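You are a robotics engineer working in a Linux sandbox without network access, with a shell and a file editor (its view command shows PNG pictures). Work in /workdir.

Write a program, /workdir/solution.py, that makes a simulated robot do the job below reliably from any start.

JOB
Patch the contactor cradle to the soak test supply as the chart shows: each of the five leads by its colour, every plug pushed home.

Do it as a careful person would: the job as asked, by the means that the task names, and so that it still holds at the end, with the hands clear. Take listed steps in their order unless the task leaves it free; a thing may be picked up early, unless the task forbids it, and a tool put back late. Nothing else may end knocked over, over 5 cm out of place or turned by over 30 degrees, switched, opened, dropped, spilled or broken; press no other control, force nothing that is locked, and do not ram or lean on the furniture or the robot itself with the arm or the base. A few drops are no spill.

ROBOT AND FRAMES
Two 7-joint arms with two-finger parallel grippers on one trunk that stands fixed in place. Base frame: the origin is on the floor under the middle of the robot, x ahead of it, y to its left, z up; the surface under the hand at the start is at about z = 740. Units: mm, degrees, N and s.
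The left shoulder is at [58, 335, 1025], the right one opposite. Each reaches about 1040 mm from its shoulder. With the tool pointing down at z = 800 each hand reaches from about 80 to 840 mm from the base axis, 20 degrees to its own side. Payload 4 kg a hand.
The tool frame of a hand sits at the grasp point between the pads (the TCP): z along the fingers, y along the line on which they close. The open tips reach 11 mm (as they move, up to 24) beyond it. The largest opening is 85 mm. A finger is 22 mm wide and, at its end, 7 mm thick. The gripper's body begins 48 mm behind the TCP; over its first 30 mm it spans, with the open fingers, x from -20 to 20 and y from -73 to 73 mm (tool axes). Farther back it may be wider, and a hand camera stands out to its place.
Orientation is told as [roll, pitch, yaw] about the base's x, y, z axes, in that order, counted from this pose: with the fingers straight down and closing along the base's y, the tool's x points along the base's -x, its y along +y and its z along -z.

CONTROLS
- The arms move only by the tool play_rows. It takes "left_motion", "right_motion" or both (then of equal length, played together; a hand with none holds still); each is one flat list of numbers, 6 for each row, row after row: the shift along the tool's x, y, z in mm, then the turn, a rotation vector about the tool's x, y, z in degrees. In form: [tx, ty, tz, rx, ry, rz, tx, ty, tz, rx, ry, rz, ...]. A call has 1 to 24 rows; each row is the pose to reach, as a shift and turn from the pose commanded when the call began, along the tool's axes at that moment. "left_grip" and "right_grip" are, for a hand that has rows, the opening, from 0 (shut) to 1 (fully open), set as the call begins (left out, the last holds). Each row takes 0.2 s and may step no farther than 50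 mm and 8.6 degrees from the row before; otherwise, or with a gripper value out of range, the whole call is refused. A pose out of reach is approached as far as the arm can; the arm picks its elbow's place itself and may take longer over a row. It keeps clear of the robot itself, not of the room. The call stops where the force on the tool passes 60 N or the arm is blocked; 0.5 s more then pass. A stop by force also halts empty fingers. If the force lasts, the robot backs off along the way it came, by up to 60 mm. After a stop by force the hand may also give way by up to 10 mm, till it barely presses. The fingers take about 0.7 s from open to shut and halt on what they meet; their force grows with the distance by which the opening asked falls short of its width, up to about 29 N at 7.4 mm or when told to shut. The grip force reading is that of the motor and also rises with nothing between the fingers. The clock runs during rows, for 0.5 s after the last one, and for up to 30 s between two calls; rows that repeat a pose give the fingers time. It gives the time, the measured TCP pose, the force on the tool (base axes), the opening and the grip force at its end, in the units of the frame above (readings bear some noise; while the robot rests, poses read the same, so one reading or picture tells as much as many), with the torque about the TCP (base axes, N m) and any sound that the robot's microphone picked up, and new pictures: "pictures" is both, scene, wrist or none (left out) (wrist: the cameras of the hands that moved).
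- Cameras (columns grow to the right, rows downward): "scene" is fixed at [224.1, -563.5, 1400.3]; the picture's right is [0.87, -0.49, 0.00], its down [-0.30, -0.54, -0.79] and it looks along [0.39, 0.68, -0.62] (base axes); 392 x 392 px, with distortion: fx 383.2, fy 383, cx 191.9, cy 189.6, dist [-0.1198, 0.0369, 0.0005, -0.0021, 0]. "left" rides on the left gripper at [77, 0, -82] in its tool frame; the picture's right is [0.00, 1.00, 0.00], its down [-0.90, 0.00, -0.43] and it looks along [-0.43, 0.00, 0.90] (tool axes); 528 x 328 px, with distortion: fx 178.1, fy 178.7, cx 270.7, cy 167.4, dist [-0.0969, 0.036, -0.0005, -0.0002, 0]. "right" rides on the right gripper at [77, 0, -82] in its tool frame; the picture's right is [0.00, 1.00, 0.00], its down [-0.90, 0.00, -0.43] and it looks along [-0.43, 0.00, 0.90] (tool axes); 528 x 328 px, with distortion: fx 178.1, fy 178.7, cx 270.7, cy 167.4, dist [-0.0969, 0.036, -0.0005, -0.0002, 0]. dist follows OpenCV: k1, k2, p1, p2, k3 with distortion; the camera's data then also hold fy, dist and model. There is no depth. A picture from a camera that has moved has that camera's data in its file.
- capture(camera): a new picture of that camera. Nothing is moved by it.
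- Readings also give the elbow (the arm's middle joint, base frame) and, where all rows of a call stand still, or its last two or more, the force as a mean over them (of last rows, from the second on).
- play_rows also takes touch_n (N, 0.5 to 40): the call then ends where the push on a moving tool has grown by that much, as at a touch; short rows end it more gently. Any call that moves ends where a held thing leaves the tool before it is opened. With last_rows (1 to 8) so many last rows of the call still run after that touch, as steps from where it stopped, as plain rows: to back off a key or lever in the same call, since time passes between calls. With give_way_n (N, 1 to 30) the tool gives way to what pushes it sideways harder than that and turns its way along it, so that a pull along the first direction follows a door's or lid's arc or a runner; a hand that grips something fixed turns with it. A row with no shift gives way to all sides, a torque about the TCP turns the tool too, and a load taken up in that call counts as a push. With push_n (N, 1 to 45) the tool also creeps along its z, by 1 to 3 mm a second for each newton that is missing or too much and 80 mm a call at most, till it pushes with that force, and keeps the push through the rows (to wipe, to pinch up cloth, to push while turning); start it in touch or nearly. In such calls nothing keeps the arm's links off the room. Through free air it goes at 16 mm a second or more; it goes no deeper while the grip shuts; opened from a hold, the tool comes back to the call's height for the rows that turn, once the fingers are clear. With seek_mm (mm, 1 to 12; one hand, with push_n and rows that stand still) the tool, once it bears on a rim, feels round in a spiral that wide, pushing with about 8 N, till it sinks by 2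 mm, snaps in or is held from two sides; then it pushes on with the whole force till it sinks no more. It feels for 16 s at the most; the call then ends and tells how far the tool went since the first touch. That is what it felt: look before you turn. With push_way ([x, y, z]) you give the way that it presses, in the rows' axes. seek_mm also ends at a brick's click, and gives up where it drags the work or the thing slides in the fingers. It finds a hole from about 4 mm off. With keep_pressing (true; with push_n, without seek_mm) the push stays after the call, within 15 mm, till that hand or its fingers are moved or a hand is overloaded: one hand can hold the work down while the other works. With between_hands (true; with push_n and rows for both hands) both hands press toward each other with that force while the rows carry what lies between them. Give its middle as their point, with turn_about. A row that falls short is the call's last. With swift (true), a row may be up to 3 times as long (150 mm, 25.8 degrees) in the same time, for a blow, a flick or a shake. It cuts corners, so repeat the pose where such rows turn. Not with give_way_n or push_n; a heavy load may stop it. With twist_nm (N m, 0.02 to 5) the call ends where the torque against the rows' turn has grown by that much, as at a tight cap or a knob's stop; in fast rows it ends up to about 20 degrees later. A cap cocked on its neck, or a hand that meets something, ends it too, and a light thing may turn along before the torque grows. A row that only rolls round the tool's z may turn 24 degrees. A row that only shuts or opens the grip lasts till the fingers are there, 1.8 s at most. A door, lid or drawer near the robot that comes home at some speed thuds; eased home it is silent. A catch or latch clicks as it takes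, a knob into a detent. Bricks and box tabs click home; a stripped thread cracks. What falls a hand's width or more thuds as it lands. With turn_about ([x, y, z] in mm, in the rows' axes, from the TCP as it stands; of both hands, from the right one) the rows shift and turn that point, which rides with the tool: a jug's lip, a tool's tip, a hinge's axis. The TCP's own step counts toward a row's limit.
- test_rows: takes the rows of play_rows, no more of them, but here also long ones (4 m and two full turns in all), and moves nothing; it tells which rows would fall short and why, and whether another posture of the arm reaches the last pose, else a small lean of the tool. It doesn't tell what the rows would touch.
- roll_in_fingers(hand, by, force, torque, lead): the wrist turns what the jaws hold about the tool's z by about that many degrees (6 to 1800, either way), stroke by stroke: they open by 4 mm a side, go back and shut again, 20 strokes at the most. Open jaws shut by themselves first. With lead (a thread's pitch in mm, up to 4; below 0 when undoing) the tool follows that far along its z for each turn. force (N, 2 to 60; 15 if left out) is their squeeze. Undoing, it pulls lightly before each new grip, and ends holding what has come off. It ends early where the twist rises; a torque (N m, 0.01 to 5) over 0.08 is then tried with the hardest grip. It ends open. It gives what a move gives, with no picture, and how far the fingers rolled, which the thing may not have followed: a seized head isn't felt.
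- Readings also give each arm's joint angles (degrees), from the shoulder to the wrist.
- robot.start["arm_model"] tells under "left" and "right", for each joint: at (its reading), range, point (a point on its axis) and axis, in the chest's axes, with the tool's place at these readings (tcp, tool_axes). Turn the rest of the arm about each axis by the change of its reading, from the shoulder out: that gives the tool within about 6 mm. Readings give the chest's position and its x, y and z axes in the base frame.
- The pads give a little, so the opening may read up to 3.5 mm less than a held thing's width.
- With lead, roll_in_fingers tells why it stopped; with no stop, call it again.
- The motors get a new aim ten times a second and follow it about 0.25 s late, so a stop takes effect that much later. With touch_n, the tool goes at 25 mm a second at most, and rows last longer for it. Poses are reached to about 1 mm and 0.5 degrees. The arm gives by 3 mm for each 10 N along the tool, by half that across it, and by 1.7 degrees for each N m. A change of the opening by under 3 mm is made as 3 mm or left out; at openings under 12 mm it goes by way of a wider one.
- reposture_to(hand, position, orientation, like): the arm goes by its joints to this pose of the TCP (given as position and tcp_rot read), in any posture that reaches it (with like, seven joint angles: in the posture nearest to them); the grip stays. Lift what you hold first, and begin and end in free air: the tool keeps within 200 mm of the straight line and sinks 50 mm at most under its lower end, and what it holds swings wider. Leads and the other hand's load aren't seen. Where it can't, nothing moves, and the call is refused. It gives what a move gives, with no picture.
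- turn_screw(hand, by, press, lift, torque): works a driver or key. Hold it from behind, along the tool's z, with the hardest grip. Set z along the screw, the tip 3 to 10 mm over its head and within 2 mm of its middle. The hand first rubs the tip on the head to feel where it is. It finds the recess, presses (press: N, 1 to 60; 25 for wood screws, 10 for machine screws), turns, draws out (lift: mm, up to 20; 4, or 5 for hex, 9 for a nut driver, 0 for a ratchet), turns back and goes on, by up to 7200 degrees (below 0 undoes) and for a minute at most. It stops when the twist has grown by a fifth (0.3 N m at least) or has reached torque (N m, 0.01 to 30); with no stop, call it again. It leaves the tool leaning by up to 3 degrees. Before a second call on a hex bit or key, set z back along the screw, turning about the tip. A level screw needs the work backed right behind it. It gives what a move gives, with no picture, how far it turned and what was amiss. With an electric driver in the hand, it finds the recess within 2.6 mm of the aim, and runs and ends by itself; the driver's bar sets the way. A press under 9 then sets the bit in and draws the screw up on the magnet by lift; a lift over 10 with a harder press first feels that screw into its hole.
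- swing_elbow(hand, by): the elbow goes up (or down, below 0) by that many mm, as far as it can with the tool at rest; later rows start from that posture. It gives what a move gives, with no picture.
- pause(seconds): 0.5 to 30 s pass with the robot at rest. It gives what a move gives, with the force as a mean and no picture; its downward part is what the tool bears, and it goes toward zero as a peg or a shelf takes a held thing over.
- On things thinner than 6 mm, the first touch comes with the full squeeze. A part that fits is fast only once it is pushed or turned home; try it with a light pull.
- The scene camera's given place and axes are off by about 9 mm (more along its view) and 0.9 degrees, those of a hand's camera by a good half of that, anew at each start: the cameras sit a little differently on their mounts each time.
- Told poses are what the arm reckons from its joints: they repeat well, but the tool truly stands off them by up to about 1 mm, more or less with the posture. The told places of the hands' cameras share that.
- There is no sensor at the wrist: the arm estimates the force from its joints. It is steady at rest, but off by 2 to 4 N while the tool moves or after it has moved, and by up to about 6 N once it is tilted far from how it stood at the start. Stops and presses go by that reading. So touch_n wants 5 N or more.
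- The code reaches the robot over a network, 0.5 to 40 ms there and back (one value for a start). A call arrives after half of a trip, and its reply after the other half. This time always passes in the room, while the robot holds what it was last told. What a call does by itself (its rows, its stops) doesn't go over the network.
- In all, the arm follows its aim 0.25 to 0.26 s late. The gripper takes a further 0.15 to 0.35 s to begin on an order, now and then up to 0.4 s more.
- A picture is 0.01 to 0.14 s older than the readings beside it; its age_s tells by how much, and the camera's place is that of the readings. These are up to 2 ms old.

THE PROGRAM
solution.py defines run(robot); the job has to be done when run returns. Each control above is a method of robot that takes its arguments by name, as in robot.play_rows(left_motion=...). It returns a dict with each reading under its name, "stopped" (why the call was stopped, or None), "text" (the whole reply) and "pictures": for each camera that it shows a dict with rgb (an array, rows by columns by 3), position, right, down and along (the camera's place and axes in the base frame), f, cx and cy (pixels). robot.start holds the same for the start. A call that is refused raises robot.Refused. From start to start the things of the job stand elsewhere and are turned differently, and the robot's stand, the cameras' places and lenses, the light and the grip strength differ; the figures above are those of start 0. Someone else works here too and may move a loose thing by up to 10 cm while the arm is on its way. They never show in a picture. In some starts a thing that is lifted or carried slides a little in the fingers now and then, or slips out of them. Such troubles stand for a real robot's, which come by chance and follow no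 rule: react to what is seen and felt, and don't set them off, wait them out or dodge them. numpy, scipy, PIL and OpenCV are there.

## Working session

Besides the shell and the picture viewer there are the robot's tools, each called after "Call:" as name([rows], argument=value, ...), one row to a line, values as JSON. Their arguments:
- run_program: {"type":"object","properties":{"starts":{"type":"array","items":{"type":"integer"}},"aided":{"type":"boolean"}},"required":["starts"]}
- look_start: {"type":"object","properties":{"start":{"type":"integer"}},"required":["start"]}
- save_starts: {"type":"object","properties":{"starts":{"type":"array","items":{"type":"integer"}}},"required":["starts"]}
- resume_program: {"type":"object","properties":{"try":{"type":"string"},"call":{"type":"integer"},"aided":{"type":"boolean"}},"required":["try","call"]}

Start 0 reads:
clock: 0.0
left_position: [383.1, 254.8, 1120.4]
left_tcp_rot: [0.0, 0.0, 0.2]
left_force: [0.0, 0.0, 0.0]
left_ft_torque: [0.0, 0.0, 0.0]
left_width: 85.3
left_gripper_force: 0.1
left_joint angles: [-22.0, 4.3, -37.8, 89.4, 2.6, 87.2, 164.1]
left_elbow: [83.0, 347.1, 1444.9]
right_position: [449.8, -94.9, 1094.3]
right_tcp_rot: [0.0, 0.0, 0.0]
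right_force: [0.0, 0.0, 0.0]
right_ft_torque: [0.0, 0.0, 0.0]
right_width: 85.3
right_gripper_force: 0.0
right_joint angles: [15.0, 21.6, -24.8, 72.9, 8.9, 87.4, 141.4]
right_elbow: [208.9, -295.9, 1417.0]
chest position: [-0.2, -0.2, 1024.9]
chest axes: [[1.0, 0.0004, 0.0], [-0.0004, 1.0, 0.0], [0.0, 0.0, 1.0]]
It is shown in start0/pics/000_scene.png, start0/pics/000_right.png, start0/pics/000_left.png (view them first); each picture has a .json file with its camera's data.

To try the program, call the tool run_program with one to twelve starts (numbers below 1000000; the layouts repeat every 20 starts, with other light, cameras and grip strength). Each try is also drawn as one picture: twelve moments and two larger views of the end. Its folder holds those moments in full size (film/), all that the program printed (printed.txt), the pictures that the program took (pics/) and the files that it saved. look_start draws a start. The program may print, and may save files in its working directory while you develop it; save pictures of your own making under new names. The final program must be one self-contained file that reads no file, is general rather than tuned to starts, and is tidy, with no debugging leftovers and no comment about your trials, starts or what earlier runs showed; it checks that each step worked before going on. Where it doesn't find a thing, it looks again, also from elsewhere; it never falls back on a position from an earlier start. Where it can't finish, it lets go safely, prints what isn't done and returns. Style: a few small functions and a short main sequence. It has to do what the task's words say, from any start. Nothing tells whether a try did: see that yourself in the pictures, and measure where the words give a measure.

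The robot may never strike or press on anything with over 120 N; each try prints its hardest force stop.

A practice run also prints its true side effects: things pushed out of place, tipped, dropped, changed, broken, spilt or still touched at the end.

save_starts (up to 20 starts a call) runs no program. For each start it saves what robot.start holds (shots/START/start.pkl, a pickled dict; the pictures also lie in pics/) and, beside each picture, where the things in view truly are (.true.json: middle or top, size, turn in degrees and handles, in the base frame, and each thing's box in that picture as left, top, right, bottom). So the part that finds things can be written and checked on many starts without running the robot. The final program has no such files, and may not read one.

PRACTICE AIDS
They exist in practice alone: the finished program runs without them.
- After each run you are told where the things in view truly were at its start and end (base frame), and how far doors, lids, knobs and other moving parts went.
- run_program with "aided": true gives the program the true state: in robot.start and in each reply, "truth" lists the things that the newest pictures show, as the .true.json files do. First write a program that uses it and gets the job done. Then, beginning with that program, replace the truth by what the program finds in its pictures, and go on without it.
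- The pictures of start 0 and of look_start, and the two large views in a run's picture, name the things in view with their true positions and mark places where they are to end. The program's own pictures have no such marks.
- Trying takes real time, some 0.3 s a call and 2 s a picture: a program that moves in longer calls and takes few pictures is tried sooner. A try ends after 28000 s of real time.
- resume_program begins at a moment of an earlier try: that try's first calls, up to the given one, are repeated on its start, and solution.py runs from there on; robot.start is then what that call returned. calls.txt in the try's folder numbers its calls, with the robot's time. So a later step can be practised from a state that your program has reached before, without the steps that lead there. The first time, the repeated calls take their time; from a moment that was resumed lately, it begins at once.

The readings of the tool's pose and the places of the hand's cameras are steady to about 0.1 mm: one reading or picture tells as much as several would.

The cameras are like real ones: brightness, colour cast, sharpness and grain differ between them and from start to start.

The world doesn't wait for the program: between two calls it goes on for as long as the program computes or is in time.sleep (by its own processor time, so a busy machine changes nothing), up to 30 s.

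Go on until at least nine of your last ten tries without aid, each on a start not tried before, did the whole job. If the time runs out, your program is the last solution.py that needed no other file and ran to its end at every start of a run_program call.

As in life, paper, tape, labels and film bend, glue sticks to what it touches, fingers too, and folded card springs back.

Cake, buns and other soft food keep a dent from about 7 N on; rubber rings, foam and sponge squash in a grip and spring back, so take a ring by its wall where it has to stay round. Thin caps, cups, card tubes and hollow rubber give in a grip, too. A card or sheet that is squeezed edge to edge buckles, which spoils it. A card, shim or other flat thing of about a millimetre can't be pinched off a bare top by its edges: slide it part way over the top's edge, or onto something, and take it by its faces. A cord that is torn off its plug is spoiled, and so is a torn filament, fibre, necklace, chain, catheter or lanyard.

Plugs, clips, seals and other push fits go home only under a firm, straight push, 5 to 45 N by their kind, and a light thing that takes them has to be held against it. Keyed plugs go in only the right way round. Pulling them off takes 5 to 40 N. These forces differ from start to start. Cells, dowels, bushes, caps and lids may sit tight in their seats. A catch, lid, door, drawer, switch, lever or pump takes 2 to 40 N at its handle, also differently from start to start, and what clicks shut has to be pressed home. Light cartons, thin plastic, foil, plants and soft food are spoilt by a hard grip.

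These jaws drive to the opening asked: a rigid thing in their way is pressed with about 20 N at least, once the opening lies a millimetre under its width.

```bash
cd /workdir; ls -laR . | head -50; cat start0/pics/*.json; nproc; python3 -c "import cv2, scipy, numpy; print(cv2.__version__, scipy.__version__, numpy.__version__)"
```

```text
.:
total 16
drwxr-xr-x  4 agent agent 4096 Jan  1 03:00 .
drwxr-xr-x 22 root  root  4096 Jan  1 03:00 ..
drwxr-xr-x  2 agent agent 4096 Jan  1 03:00 pics
drwxr-xr-x  3 agent agent 4096 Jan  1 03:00 start0

./pics:
total 8
drwxr-xr-x 2 agent agent 4096 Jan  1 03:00 .
drwxr-xr-x 4 agent agent 4096 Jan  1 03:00 ..

./start0:
total 12
drwxr-xr-x 3 agent agent 4096 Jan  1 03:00 .
drwxr-xr-x 4 agent agent 4096 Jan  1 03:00 ..
drwxr-xr-x 2 agent agent 4096 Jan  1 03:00 pics

./start0/pics:
total 812
drwxr-xr-x 2 agent agent   4096 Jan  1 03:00 .
drwxr-xr-x 3 agent agent   4096 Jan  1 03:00 ..
-rw-r--r-- 1 agent agent    273 Jan  1  1970 000_left.json
-rw-r--r-- 1 agent agent 257042 Jan  1  1970 000_left.png
-rw-r--r-- 1 agent agent    274 Jan  1  1970 000_right.json
-rw-r--r-- 1 agent agent 252593 Jan  1  1970 000_right.png
-rw-r--r-- 1 agent agent    276 Jan  1  1970 000_scene.json
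-rw-r--r-- 1 agent agent 295127 Jan  1  1970 000_scene.png
{"position": [306.1, 254.8, 1201.5], "right": [-0.0014, 1.0, -0.0016], "down": [0.9025, 0.002, 0.4307], "along": [0.4307, -0.0008, -0.9025], "f": 178.1, "cx": 270.7, "cy": 167.4, "fy": 178.7, "dist": [-0.0969, 0.036, -0.0005, -0.0002, 0], "model": "radial", "age_s": 0.047}{"position": [372.2, -94.8, 1176.1], "right": [0.0008, 1.0, -0.0012], "down": [0.9025, -0.0002, 0.4308], "along": [0.4308, -0.0014, -0.9025], "f": 178.1, "cx": 270.7, "cy": 167.4, "fy": 178.7, "dist": [-0.0969, 0.036, -0.0005, -0.0002, 0], "model": "radial", "age_s": 0.033}{"position": [224.1, -563.5, 1400.3], "right": [0.8717, -0.4901, 0.0], "down": [-0.3032, -0.5392, -0.7858], "along": [0.3851, 0.6849, -0.6185], "f": 383.2, "cx": 191.9, "cy": 189.6, "fy": 383.0, "dist": [-0.1198, 0.0369, 0.0005, -0.0021, 0], "model": "radial", "age_s": 0.049}2
4.12.0 1.16.1 2.3.5
```

View /workdir/start0/pics/000_scene.png

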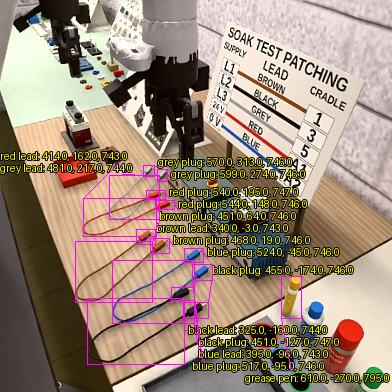

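View /workdir/start0/pics/000_right.png

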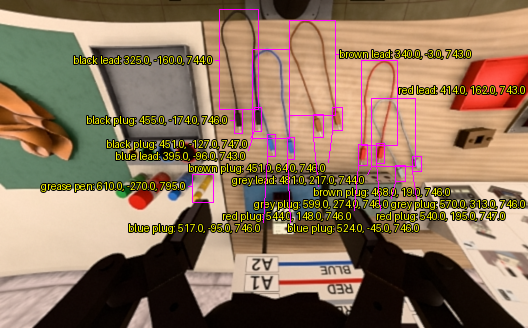

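View /workdir/start0/pics/000_left.png

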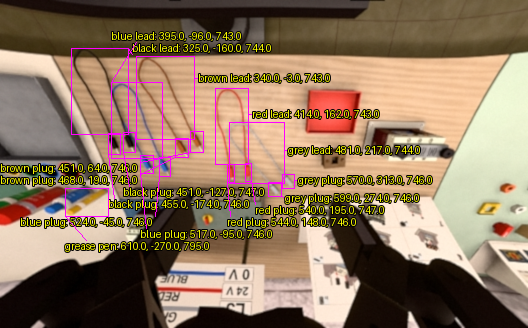

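Call:
save_starts(starts=[0,1,2,3,4,5,6,7,8,9,10,11,12,13,14,15,16,17,18,19])

```text
shots/0: start.pkl, pics/000_scene.true.json, pics/000_right.true.json, pics/000_left.true.json
shots/1: start.pkl, pics/000_scene.true.json, pics/000_right.true.json, pics/000_left.true.json
shots/2: start.pkl, pics/000_scene.true.json, pics/000_right.true.json, pics/000_left.true.json
shots/3: start.pkl, pics/000_scene.true.json, pics/000_right.true.json, pics/000_left.true.json
shots/4: start.pkl, pics/000_scene.true.json, pics/000_right.true.json, pics/000_left.true.json
shots/5: start.pkl, pics/000_scene.true.json, pics/000_right.true.json, pics/000_left.true.json
shots/6: start.pkl, pics/000_scene.true.json, pics/000_right.true.json, pics/000_left.true.json
shots/7: start.pkl, pics/000_scene.true.json, pics/000_right.true.json, pics/000_left.true.json
shots/8: start.pkl, pics/000_scene.true.json, pics/000_right.true.json, pics/000_left.true.json
shots/9: start.pkl, pics/000_scene.true.json, pics/000_right.true.json, pics/000_left.true.json
shots/10: start.pkl, pics/000_scene.true.json, pics/000_right.true.json, pics/000_left.true.json
shots/11: start.pkl, pics/000_scene.true.json, pics/000_right.true.json, pics/000_left.true.json
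shots/12: start.pkl, pics/000_scene.true.json, pics/000_right.true.json, pics/000_left.true.json
shots/13: start.pkl, pics/000_scene.true.json, pics/000_right.true.json, pics/000_left.true.json
shots/14: start.pkl, pics/000_scene.true.json, pics/000_right.true.json, pics/000_left.true.json
shots/15: start.pkl, pics/000_scene.true.json, pics/000_right.true.json, pics/000_left.true.json
shots/16: start.pkl, pics/000_scene.true.json, pics/000_right.true.json, pics/000_left.true.json
shots/17: start.pkl, pics/000_scene.true.json, pics/000_right.true.json, pics/000_left.true.json
shots/18: start.pkl, pics/000_scene.true.json, pics/000_right.true.json, pics/000_left.true.json
shots/19: start.pkl, pics/000_scene.true.json, pics/000_right.true.json, pics/000_left.true.json
```

```bash
cd /workdir; ls -R shots | head -40; cat shots/0/pics/*true.json | head -150
```

```text
shots:
0
1
10
11
12
13
14
15
16
17
18
19
2
3
4
5
6
7
8
9

shots/0:
pics
start.pkl

shots/0/pics:
000_left.json
000_left.png
000_left.true.json
000_right.json
000_right.png
000_right.true.json
000_scene.json
000_scene.png
000_scene.true.json

shots/1:
pics
start.pkl
{"time_s": 0.0, "things": [{"name": "brown lead", "centre": [340.0, -3.0, 743.0], "corners": [[255.0, -16.0, 742.0], [282.0, -53.0, 742.0], [443.0, 10.0, 746.0], [426.0, 55.0, 746.0]], "top_z": 746.0, "box": [136, 56, 194, 139]}, {"name": "brown plug", "centre": [451.0, 64.0, 746.0], "size": [13.0, 13.0, 58.0], "yaw": -69.0, "tilt": 90, "foot_top_z": [740.0, 753.0], "box": [190, 131, 203, 152]}, {"name": "brown plug", "centre": [468.0, 19.0, 746.0], "size": [13.0, 13.0, 58.0], "yaw": -69.0, "tilt": 90, "foot_top_z": [740.0, 753.0], "box": [175, 138, 188, 157]}, {"name": "black lead", "centre": [325.0, -160.0, 744.0], "corners": [[241.0, -148.0, 742.0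], [257.0, -191.0, 742.0], [428.0, -176.0, 746.0], [424.0, -129.0, 747.0]], "top_z": 747.0, "box": [71, 48, 128, 134]}, {"name": "black plug", "centre": [451.0, -127.0, 747.0], "size": [13.0, 13.0, 58.0], "yaw": -86.0, "tilt": 89, "foot_top_z": [740.0, 754.0], "box": [123, 132, 135, 152]}, {"name": "black plug", "centre": [455.0, -174.0, 746.0], "size": [13.0, 13.0, 58.0], "yaw": -86.0, "tilt": 90, "foot_top_z": [740.0, 753.0], "box": [108, 133, 120, 154]}, {"name": "grey lead", "centre": [481.0, 217.0, 744.0], "corners": [[404.0, 187.0, 746.0], [430.0, 153.0, 743.0], [577.0, 258.0, 747.0], [549.0, 297.0, 746.0]], "top_z": 747.0, "box": [229, 122, 284, 183]}, {"name": "grey plug", "centre": [570.0, 313.0, 746.0], "size": [13.0, 13.0, 58.0], "yaw": -54.0, "tilt": 90, "foot_top_z": [740.0, 753.0], "box": [282, 174, 294, 188]}, {"name": "grey plug", "centre": [599.0, 274.0, 746.0], "size": [13.0, 13.0, 58.0], "yaw": -54.0, "tilt": 90, "foot_top_z": [740.0, 753.0], "box": [268, 182, 281, 196]}, {"name": "red lead", "centre": [414.0, 162.0, 743.0], "corners": [[330.0, 173.0, 742.0], [334.0, 138.0, 742.0], [517.0, 145.0, 746.0], [513.0, 193.0, 747.0]], "top_z": 747.0, "box": [215, 88, 248, 164]}, {"name": "red plug", "centre": [540.0, 195.0, 747.0], "size": [13.0, 13.0, 58.0], "yaw": -85.0, "tilt": 90, "foot_top_z": [740.0, 753.0], "box": [245, 163, 251, 181]}, {"name": "red plug", "centre": [544.0, 148.0, 746.0], "size": [13.0, 13.0, 58.0], "yaw": -85.0, "tilt": 90, "foot_top_z": [740.0, 753.0], "box": [227, 164, 234, 182]}, {"name": "blue lead", "centre": [395.0, -96.0, 743.0], "corners": [[309.0, -93.0, 742.0], [319.0, -128.0, 742.0], [490.0, -102.0, 746.0], [498.0, -51.0, 746.0]], "top_z": 746.0, "box": [111, 82, 162, 158]}, {"name": "blue plug", "centre": [524.0, -45.0, 746.0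], "size": [13.0, 13.0, 58.0], "yaw": -77.0, "tilt": 90, "foot_top_z": [740.0, 753.0], "box": [159, 157, 170, 176]}, {"name": "blue plug", "centre": [517.0, -95.0, 746.0], "size": [13.0, 13.0, 58.0], "yaw": -76.0, "tilt": 90, "foot_top_z": [740.0, 753.0], "box": [140, 155, 153, 173]}, {"name": "grease pen", "centre": [610.0, -270.0, 795.0], "size": [20.0, 20.0, 110.0], "yaw": -90.0, "tilt": 0, "foot_top_z": [740.0, 850.0], "box": [65, 188, 108, 216]}]}{"time_s": 0.0, "things": [{"name": "brown lead", "centre": [340.0, -3.0, 743.0], "corners": [[255.0, -16.0, 742.0], [282.0, -53.0, 742.0], [443.0, 10.0, 746.0], [426.0, 55.0, 746.0]], "top_z": 746.0, "box": [289, 20, 335, 115]}, {"name": "brown plug", "centre": [451.0, 64.0, 746.0], "size": [13.0, 13.0, 58.0], "yaw": -69.0, "tilt": 90, "foot_top_z": [740.0, 753.0], "box": [332, 107, 342, 130]}, {"name": "brown plug", "centre": [468.0, 19.0, 746.0], "size": [13.0, 13.0, 58.0], "yaw": -69.0, "tilt": 90, "foot_top_z": [740.0, 753.0], "box": [313, 114, 323, 137]}, {"name": "black lead", "centre": [325.0, -160.0, 744.0], "corners": [[241.0, -148.0, 742.0], [257.0, -191.0, 742.0], [428.0, -176.0, 746.0], [424.0, -129.0, 747.0]], "top_z": 747.0, "box": [219, 9, 258, 109]}, {"name": "black plug", "centre": [451.0, -127.0, 747.0], "size": [13.0, 13.0, 58.0], "yaw": -86.0, "tilt": 89, "foot_top_z": [740.0, 754.0], "box": [254, 107, 261, 131]}, {"name": "black plug", "centre": [455.0, -174.0, 746.0], "size": [13.0, 13.0, 58.0], "yaw": -86.0, "tilt": 90, "foot_top_z": [740.0, 753.0], "box": [234, 109, 242, 133]}, {"name": "grey lead", "centre": [481.0, 217.0, 744.0], "corners": [[404.0, 187.0, 746.0], [430.0, 153.0, 743.0], [577.0, 258.0, 747.0], [549.0, 297.0, 746.0]], "top_z": 747.0, "box": [371, 98, 415, 166]}, {"name": "grey plug",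 "centre": [570.0, 313.0, 746.0], "size": [13.0, 13.0, 58.0], "yaw": -54.0, "tilt": 90, "foot_top_z": [740.0, 753.0], "box": [412, 156, 421, 171]}, {"name": "grey plug", "centre": [599.0, 274.0, 746.0], "size": [13.0, 13.0, 58.0], "yaw": -54.0, "tilt": 90, "foot_top_z": [740.0, 753.0], "box": [395, 165, 405, 181]}, {"name": "red lead", "centre": [414.0, 162.0, 743.0], "corners": [[330.0, 173.0, 742.0], [334.0, 138.0, 742.0], [517.0, 145.0, 746.0], [513.0, 193.0, 747.0]], "top_z": 747.0, "box": [361, 60, 397, 145]}, {"name": "red plug", "centre": [540.0, 195.0, 747.0], "size": [13.0, 13.0, 58.0], "yaw": -85.0, "tilt": 90, "foot_top_z": [740.0, 753.0], "box": [376, 143, 384, 163]}, {"name": "red plug", "centre": [544.0, 148.0, 746.0], "size": [13.0, 13.0, 58.0], "yaw": -85.0, "tilt": 90, "foot_top_z": [740.0, 753.0], "box": [358, 144, 367, 165]}, {"name": "blue lead", "centre": [395.0, -96.0, 743.0], "corners": [[309.0, -93.0, 742.0], [319.0, -128.0, 742.0], [490.0, -102.0, 746.0], [498.0, -51.0, 746.0]], "top_z": 746.0, "box": [252, 49, 289, 138]}, {"name": "blue plug", "centre": [524.0, -45.0, 746.0], "size": [13.0, 13.0, 58.0], "yaw": -77.0, "tilt": 90, "foot_top_z": [740.0, 753.0], "box": [287, 137, 294, 159]}, {"name": "blue plug", "centre": [517.0, -95.0, 746.0], "size": [13.0, 13.0, 58.0], "yaw": -76.0, "tilt": 90, "foot_top_z": [740.0, 753.0], "box": [267, 134, 275, 156]}, {"name": "grease pen", "centre": [610.0, -270.0, 795.0], "size": [20.0, 20.0, 110.0], "yaw": -90.0, "tilt": 0, "foot_top_z": [740.0, 850.0], "box": [192, 174, 213, 202]}]}{"time_s": 0.0, "things": [{"name": "brown lead", "centre": [340.0, -3.0, 743.0], "corners": [[255.0, -16.0, 742.0], [282.0, -53.0, 742.0], [443.0, 10.0, 746.0], [426.0, 55.0, 746.0]], "top_z": 746.0, "box": [75, 241, 152, 302]},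 {"name": "brown plug", "centre": [451.0, 64.0, 746.0], "size": [13.0, 13.0, 58.0], "yaw": -69.0, "tilt": 90, "foot_top_z": [740.0, 753.0], "box": [136, 229, 155, 244]}, {"name": "brown plug", "centre": [468.0, 19.0, 746.0], "size": [13.0, 13.0, 58.0], "yaw": -69.0, "tilt": 90, "foot_top_z": [740.0, 753.0], "box": [150, 238, 169, 253]}, {"name": "black lead", "centre": [325.0, -160.0, 744.0], "corners": [[241.0, -148.0, 742.0], [257.0, -191.0, 742.0], [428.0, -176.0, 746.0], [424.0, -129.0, 747.0]], "top_z": 747.0, "box": [87, 298, 184, 364]}, {"name": "black plug", "centre": [451.0, -127.0, 747.0], "size": [13.0, 13.0, 58.0], "yaw": -86.0, "tilt": 89, "foot_top_z": [740.0, 754.0], "box": [171, 287, 194, 300]}, {"name": "black plug", "centre": [455.0, -174.0, 746.0], "size": [13.0, 13.0, 58.0], "yaw": -86.0, "tilt": 90, "foot_top_z": [740.0, 753.0], "box": [183, 302, 208, 318]}, {"name": "grey lead", "centre": [481.0, 217.0, 744.0], "corners": [[404.0, 187.0, 746.0], [430.0, 153.0, 743.0], [577.0, 258.0, 747.0], [549.0, 297.0, 746.0]], "top_z": 747.0, "box": [109, 175, 159, 219]}, {"name": "grey plug", "centre": [570.0, 313.0, 746.0], "size": [13.0, 13.0, 58.0], "yaw": -54.0, "tilt": 90, "foot_top_z": [740.0, 753.0], "box": [143, 165, 154, 176]}, {"name": "grey plug", "centre": [599.0, 274.0, 746.0], "size": [13.0, 13.0, 58.0], "yaw": -54.0, "tilt": 90, "foot_top_z": [740.0, 753.0], "box": [157, 169, 167, 181]}, {"name": "red lead", "centre": [414.0, 162.0, 743.0], "corners": [[330.0, 173.0, 742.0], [334.0, 138.0, 742.0], [517.0, 145.0, 746.0], [513.0, 193.0, 747.0]], "top_z": 747.0, "box": [83, 198, 156, 236]}, {"name": "red plug", "centre": [540.0, 195.0, 747.0], "size": [13.0, 13.0, 58.0], "yaw": -85.0, "tilt": 90, "foot_top_z": [740.0, 753.0], "box": [146, 190, 165,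 199]}, {"name": "red plug", "centre": [544.0, 148.0, 746.0], "size": [13.0, 13.0, 58.0], "yaw": -85.0, "tilt": 90, "foot_top_z": [740.0, 753.0], "box": [155, 200, 174, 209]}, {"name": "blue lead", "centre": [395.0, -96.0, 743.0], "corners": [[309.0, -93.0, 742.0], [319.0, -128.0, 742.0], [490.0, -102.0, 746.0], [498.0, -51.0, 746.0]], "top_z": 746.0, "box": [112, 260, 194, 323]}, {"name": "blue plug", "centre": [524.0, -45.0, 746.0], "size": [13.0, 13.0, 58.0], "yaw": -77.0, "tilt": 90, "foot_top_z": [740.0, 753.0], "box": [184, 248, 203, 262]}, {"name": "blue plug", "centre": [517.0, -95.0, 746.0], "size": [13.0, 13.0, 58.0], "yaw": -76.0, "tilt": 90, "foot_top_z": [740.0, 753.0], "box": [192, 264, 212, 280]}, {"name": "grease pen", "centre": [610.0, -270.0, 795.0], "size": [20.0, 20.0, 110.0], "yaw": -90.0, "tilt": 0, "foot_top_z": [740.0, 850.0], "box": [281, 276, 301, 318]}]}
```

```bash
cd /workdir; mkdir -p v; cat > up.py <<'E'
import sys
from PIL import Image
# up.py out scale files...
out=sys.argv[1]; s=float(sys.argv[2]); cols=int(sys.argv[3])
ims=[Image.open(f).convert('RGB') for f in sys.argv[4:]]
ims=[i.resize((int(i.width*s),int(i.height*s)),Image.LANCZOS) for i in ims]
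w=max(i.width for i in ims);h=max(i.height for i in ims)
rows=(len(ims)+cols-1)//cols
W=Image.new('RGB',(w*cols,h*rows))
for k,i in enumerate(ims): W.paste(i,((k%cols)*w,(k//cols)*h))
W.save(out)
E
python3 up.py v/a.png 3 1 shots/0/pics/000_scene.png; python3 up.py v/b.png 3 1 shots/0/pics/000_right.png
python3 -c "
import pickle
d=pickle.load(open('shots/0/start.pkl','rb'))
for k,v in d.items():
    if k=='pictures': print({a:{x:(y.shape if hasattr(y,'shape') else y) for x,y in b.items()} for a,b in v.items()})
    else: print(k,repr(v))
"
```

```text
stopped None
text 'clock: 0.0\nleft_position: [383.1, 254.8, 1120.4]\nleft_tcp_rot: [0.0, 0.0, 0.2]\nleft_force: [0.0, 0.0, 0.0]\nleft_ft_torque: [0.0, 0.0, 0.0]\nleft_width: 85.3\nleft_gripper_force: 0.1\nleft_joint angles: [-22.0, 4.3, -37.8, 89.4, 2.6, 87.2, 164.1]\nleft_elbow: [83.0, 347.1, 1444.9]\nright_position: [449.8, -94.9, 1094.3]\nright_tcp_rot: [0.0, 0.0, 0.0]\nright_force: [0.0, 0.0, 0.0]\nright_ft_torque: [0.0, 0.0, 0.0]\nright_width: 85.3\nright_gripper_force: 0.0\nright_joint angles: [15.0, 21.6, -24.8, 72.9, 8.9, 87.4, 141.4]\nright_elbow: [208.9, -295.9, 1417.0]\nchest position: [-0.2, -0.2, 1024.9]\nchest axes: [[1.0, 0.0004, 0.0], [-0.0004, 1.0, 0.0], [0.0, 0.0, 1.0]]'
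clock 0.0
left_position [383.1, 254.8, 1120.4]
left_tcp_rot [0.0, 0.0, 0.2]
left_force [0.0, 0.0, 0.0]
left_ft_torque [0.0, 0.0, 0.0]
left_width 85.3
left_gripper_force 0.1
left_joint angles [-22.0, 4.3, -37.8, 89.4, 2.6, 87.2, 164.1]
left_elbow [83.0, 347.1, 1444.9]
right_position [449.8, -94.9, 1094.3]
right_tcp_rot [0.0, 0.0, 0.0]
right_force [0.0, 0.0, 0.0]
right_ft_torque [0.0, 0.0, 0.0]
right_width 85.3
right_gripper_force 0.0
right_joint angles [15.0, 21.6, -24.8, 72.9, 8.9, 87.4, 141.4]
right_elbow [208.9, -295.9, 1417.0]
chest position [-0.2, -0.2, 1024.9]
chest axes [[1.0, 0.0004, 0.0], [-0.0004, 1.0, 0.0], [0.0, 0.0, 1.0]]
{'scene': {'position': (3,), 'right': (3,), 'down': (3,), 'along': (3,), 'f': 383.2, 'cx': 191.9, 'cy': 189.6, 'fy': 383.0, 'dist': (5,), 'model': 'radial', 'age_s': 0.049, 'rgb': (392, 392, 3)}, 'right': {'position': (3,), 'right': (3,), 'down': (3,), 'along': (3,), 'f': 178.1, 'cx': 270.7, 'cy': 167.4, 'fy': 178.7, 'dist': (5,), 'model': 'radial', 'age_s': 0.033, 'rgb': (328, 528, 3)}, 'left': {'position': (3,), 'right': (3,), 'down': (3,), 'along': (3,), 'f': 178.1, 'cx': 270.7, 'cy': 167.4, 'fy': 178.7, 'dist': (5,), 'model': 'radial', 'age_s': 0.047, 'rgb': (328, 528, 3)}}
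arm_model {'left': {'at': [-22.05, 4.29, -37.77, 89.37, 2.59, 87.25, 164.06], 'range': [[-175.0, 175.0], [-126.0, 126.0], [-175.0, 175.0], [2.0, 145.0], [-175.0, 175.0], [-117.0, 117.0], [-175.0, 175.0]], 'point': [[60.0, 330.0, -128.4], [58.0, 335.0, 0.0], [70.2, 346.8, 209.8], [83.0, 346.6, 419.9], [281.7, 283.9, 410.1], [383.5, 255.0, 405.0], [383.3, 254.7, 237.6]], 'axis': [[0.0, 0.0, -1.0], [-0.3754, 0.9269, 0.0], [0.0693, 0.0281, 0.9972], [0.2693, 0.962, -0.0458], [0.9613, -0.2714, -0.0482], [0.2717, 0.9624, -0.0007], [-0.0004, -0.0006, -1.0]], 'slides': [False, False, False, False, False, False, False], 'tcp': [383.3, 254.6, 95.5], 'tool_axes': [[-1.0, -0.0031, 0.0004], [-0.0031, 1.0, -0.0006], [-0.0004, -0.0006, -1.0]]}, 'right': {'at': [14.98, 21.58, -24.77, 72.88, 8.87, 87.42, 141.4], 'range': [[-175.0, 175.0], [-126.0, 126.0], [-175.0, 175.0], [2.0, 145.0], [-175.0, 175.0], [-117.0, 117.0], [-175.0, 175.0]], 'point': [[60.0, -330.0, -128.4], [61.4, -335.2, 0.0], [137.8, -321.3, 195.6], [208.7, -296.4, 392.2], [367.5, -161.5, 383.8], [450.0, -95.3, 378.9], [449.9, -95.2, 211.5]], 'axis': [[0.0, 0.0, 1.0], [-0.2586, 0.966, 0.0], [-0.3554, -0.0951, -0.9299], [-0.6112, 0.7763, 0.1542], [-0.7805, -0.6235, 0.0454], [-0.6241, 0.7813, 0.0001], [0.0004, 0.0002, 1.0]], 'slides': [False, False, False, False, False, False, False], 'tcp': [449.8, -95.2, 69.4], 'tool_axes': [[-1.0, -0.0004, 0.0004], [-0.0004, 1.0, -0.0002], [-0.0004, -0.0002, -1.0]]}}
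```

View /workdir/v/a.png

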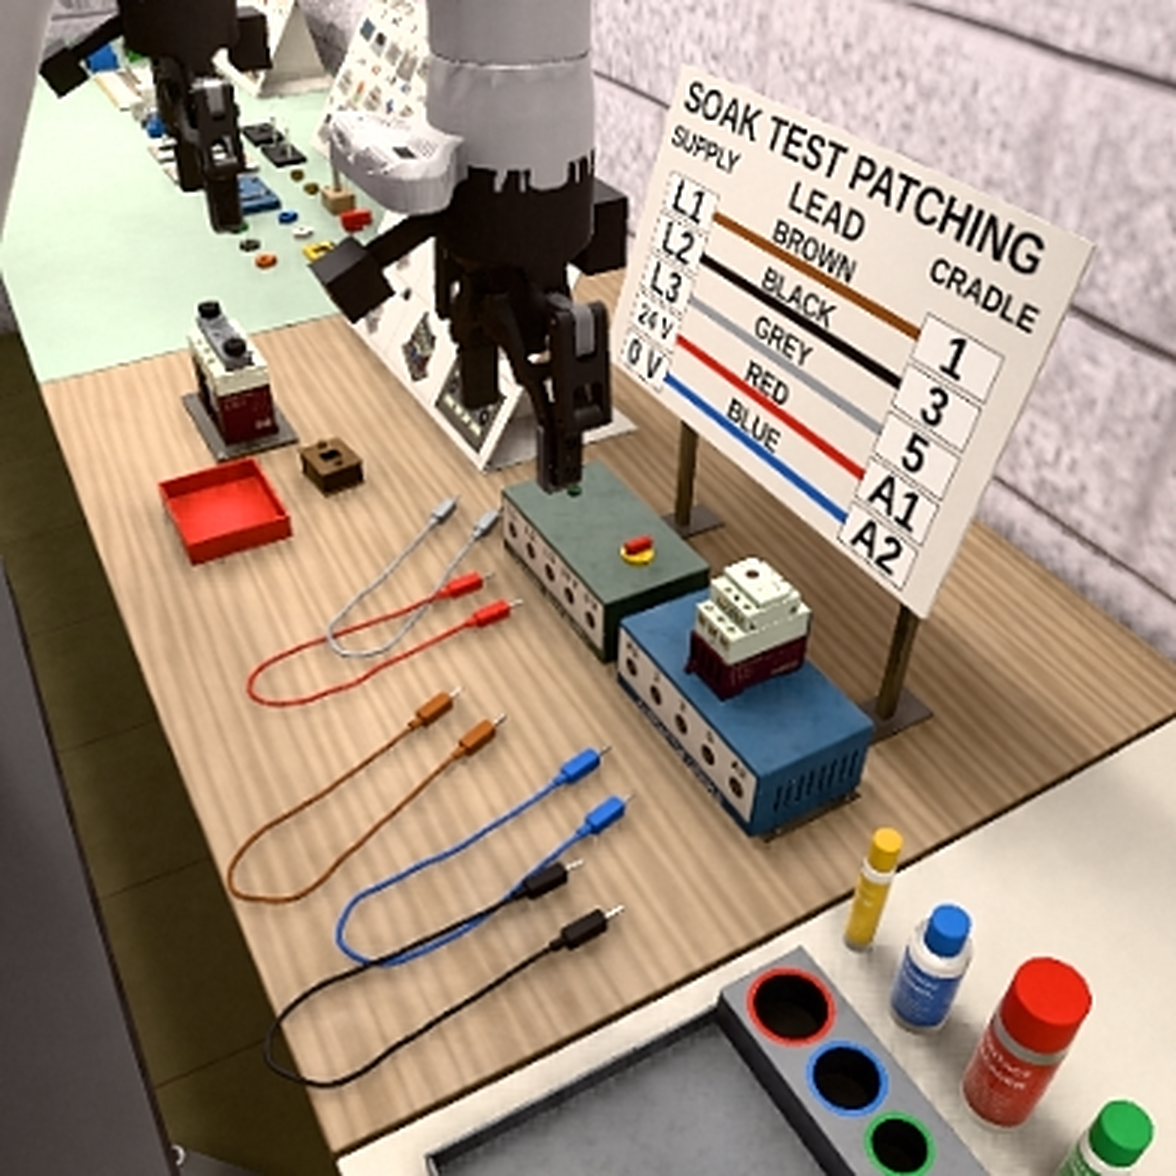

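View /workdir/v/b.png

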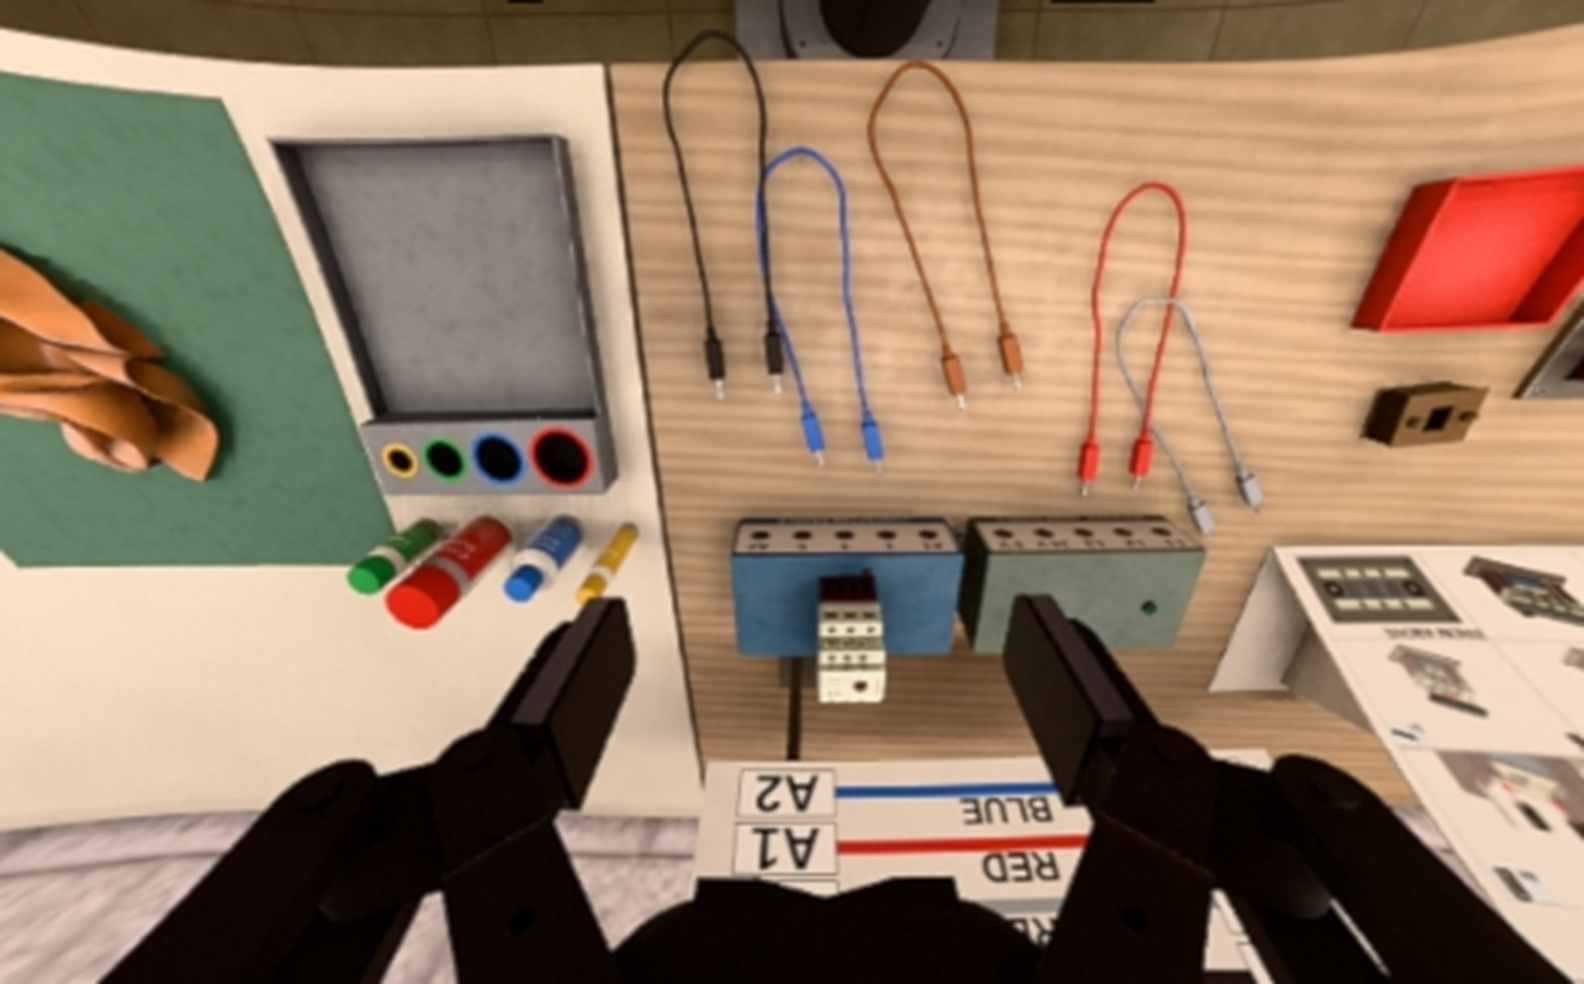

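```bash
cd /workdir; python3 up.py v/a.png 1.6 3 shots/{1,2,3,4,5,6}/pics/000_scene.png; python3 up.py v/b.png 1.6 3 shots/{7,8,9,10,11,12}/pics/000_scene.png;  python3 up.py v/c.png 1.3 4 shots/{13,14,15,16,17,18,19}/pics/000_scene.png
```

```text
(no output)
```

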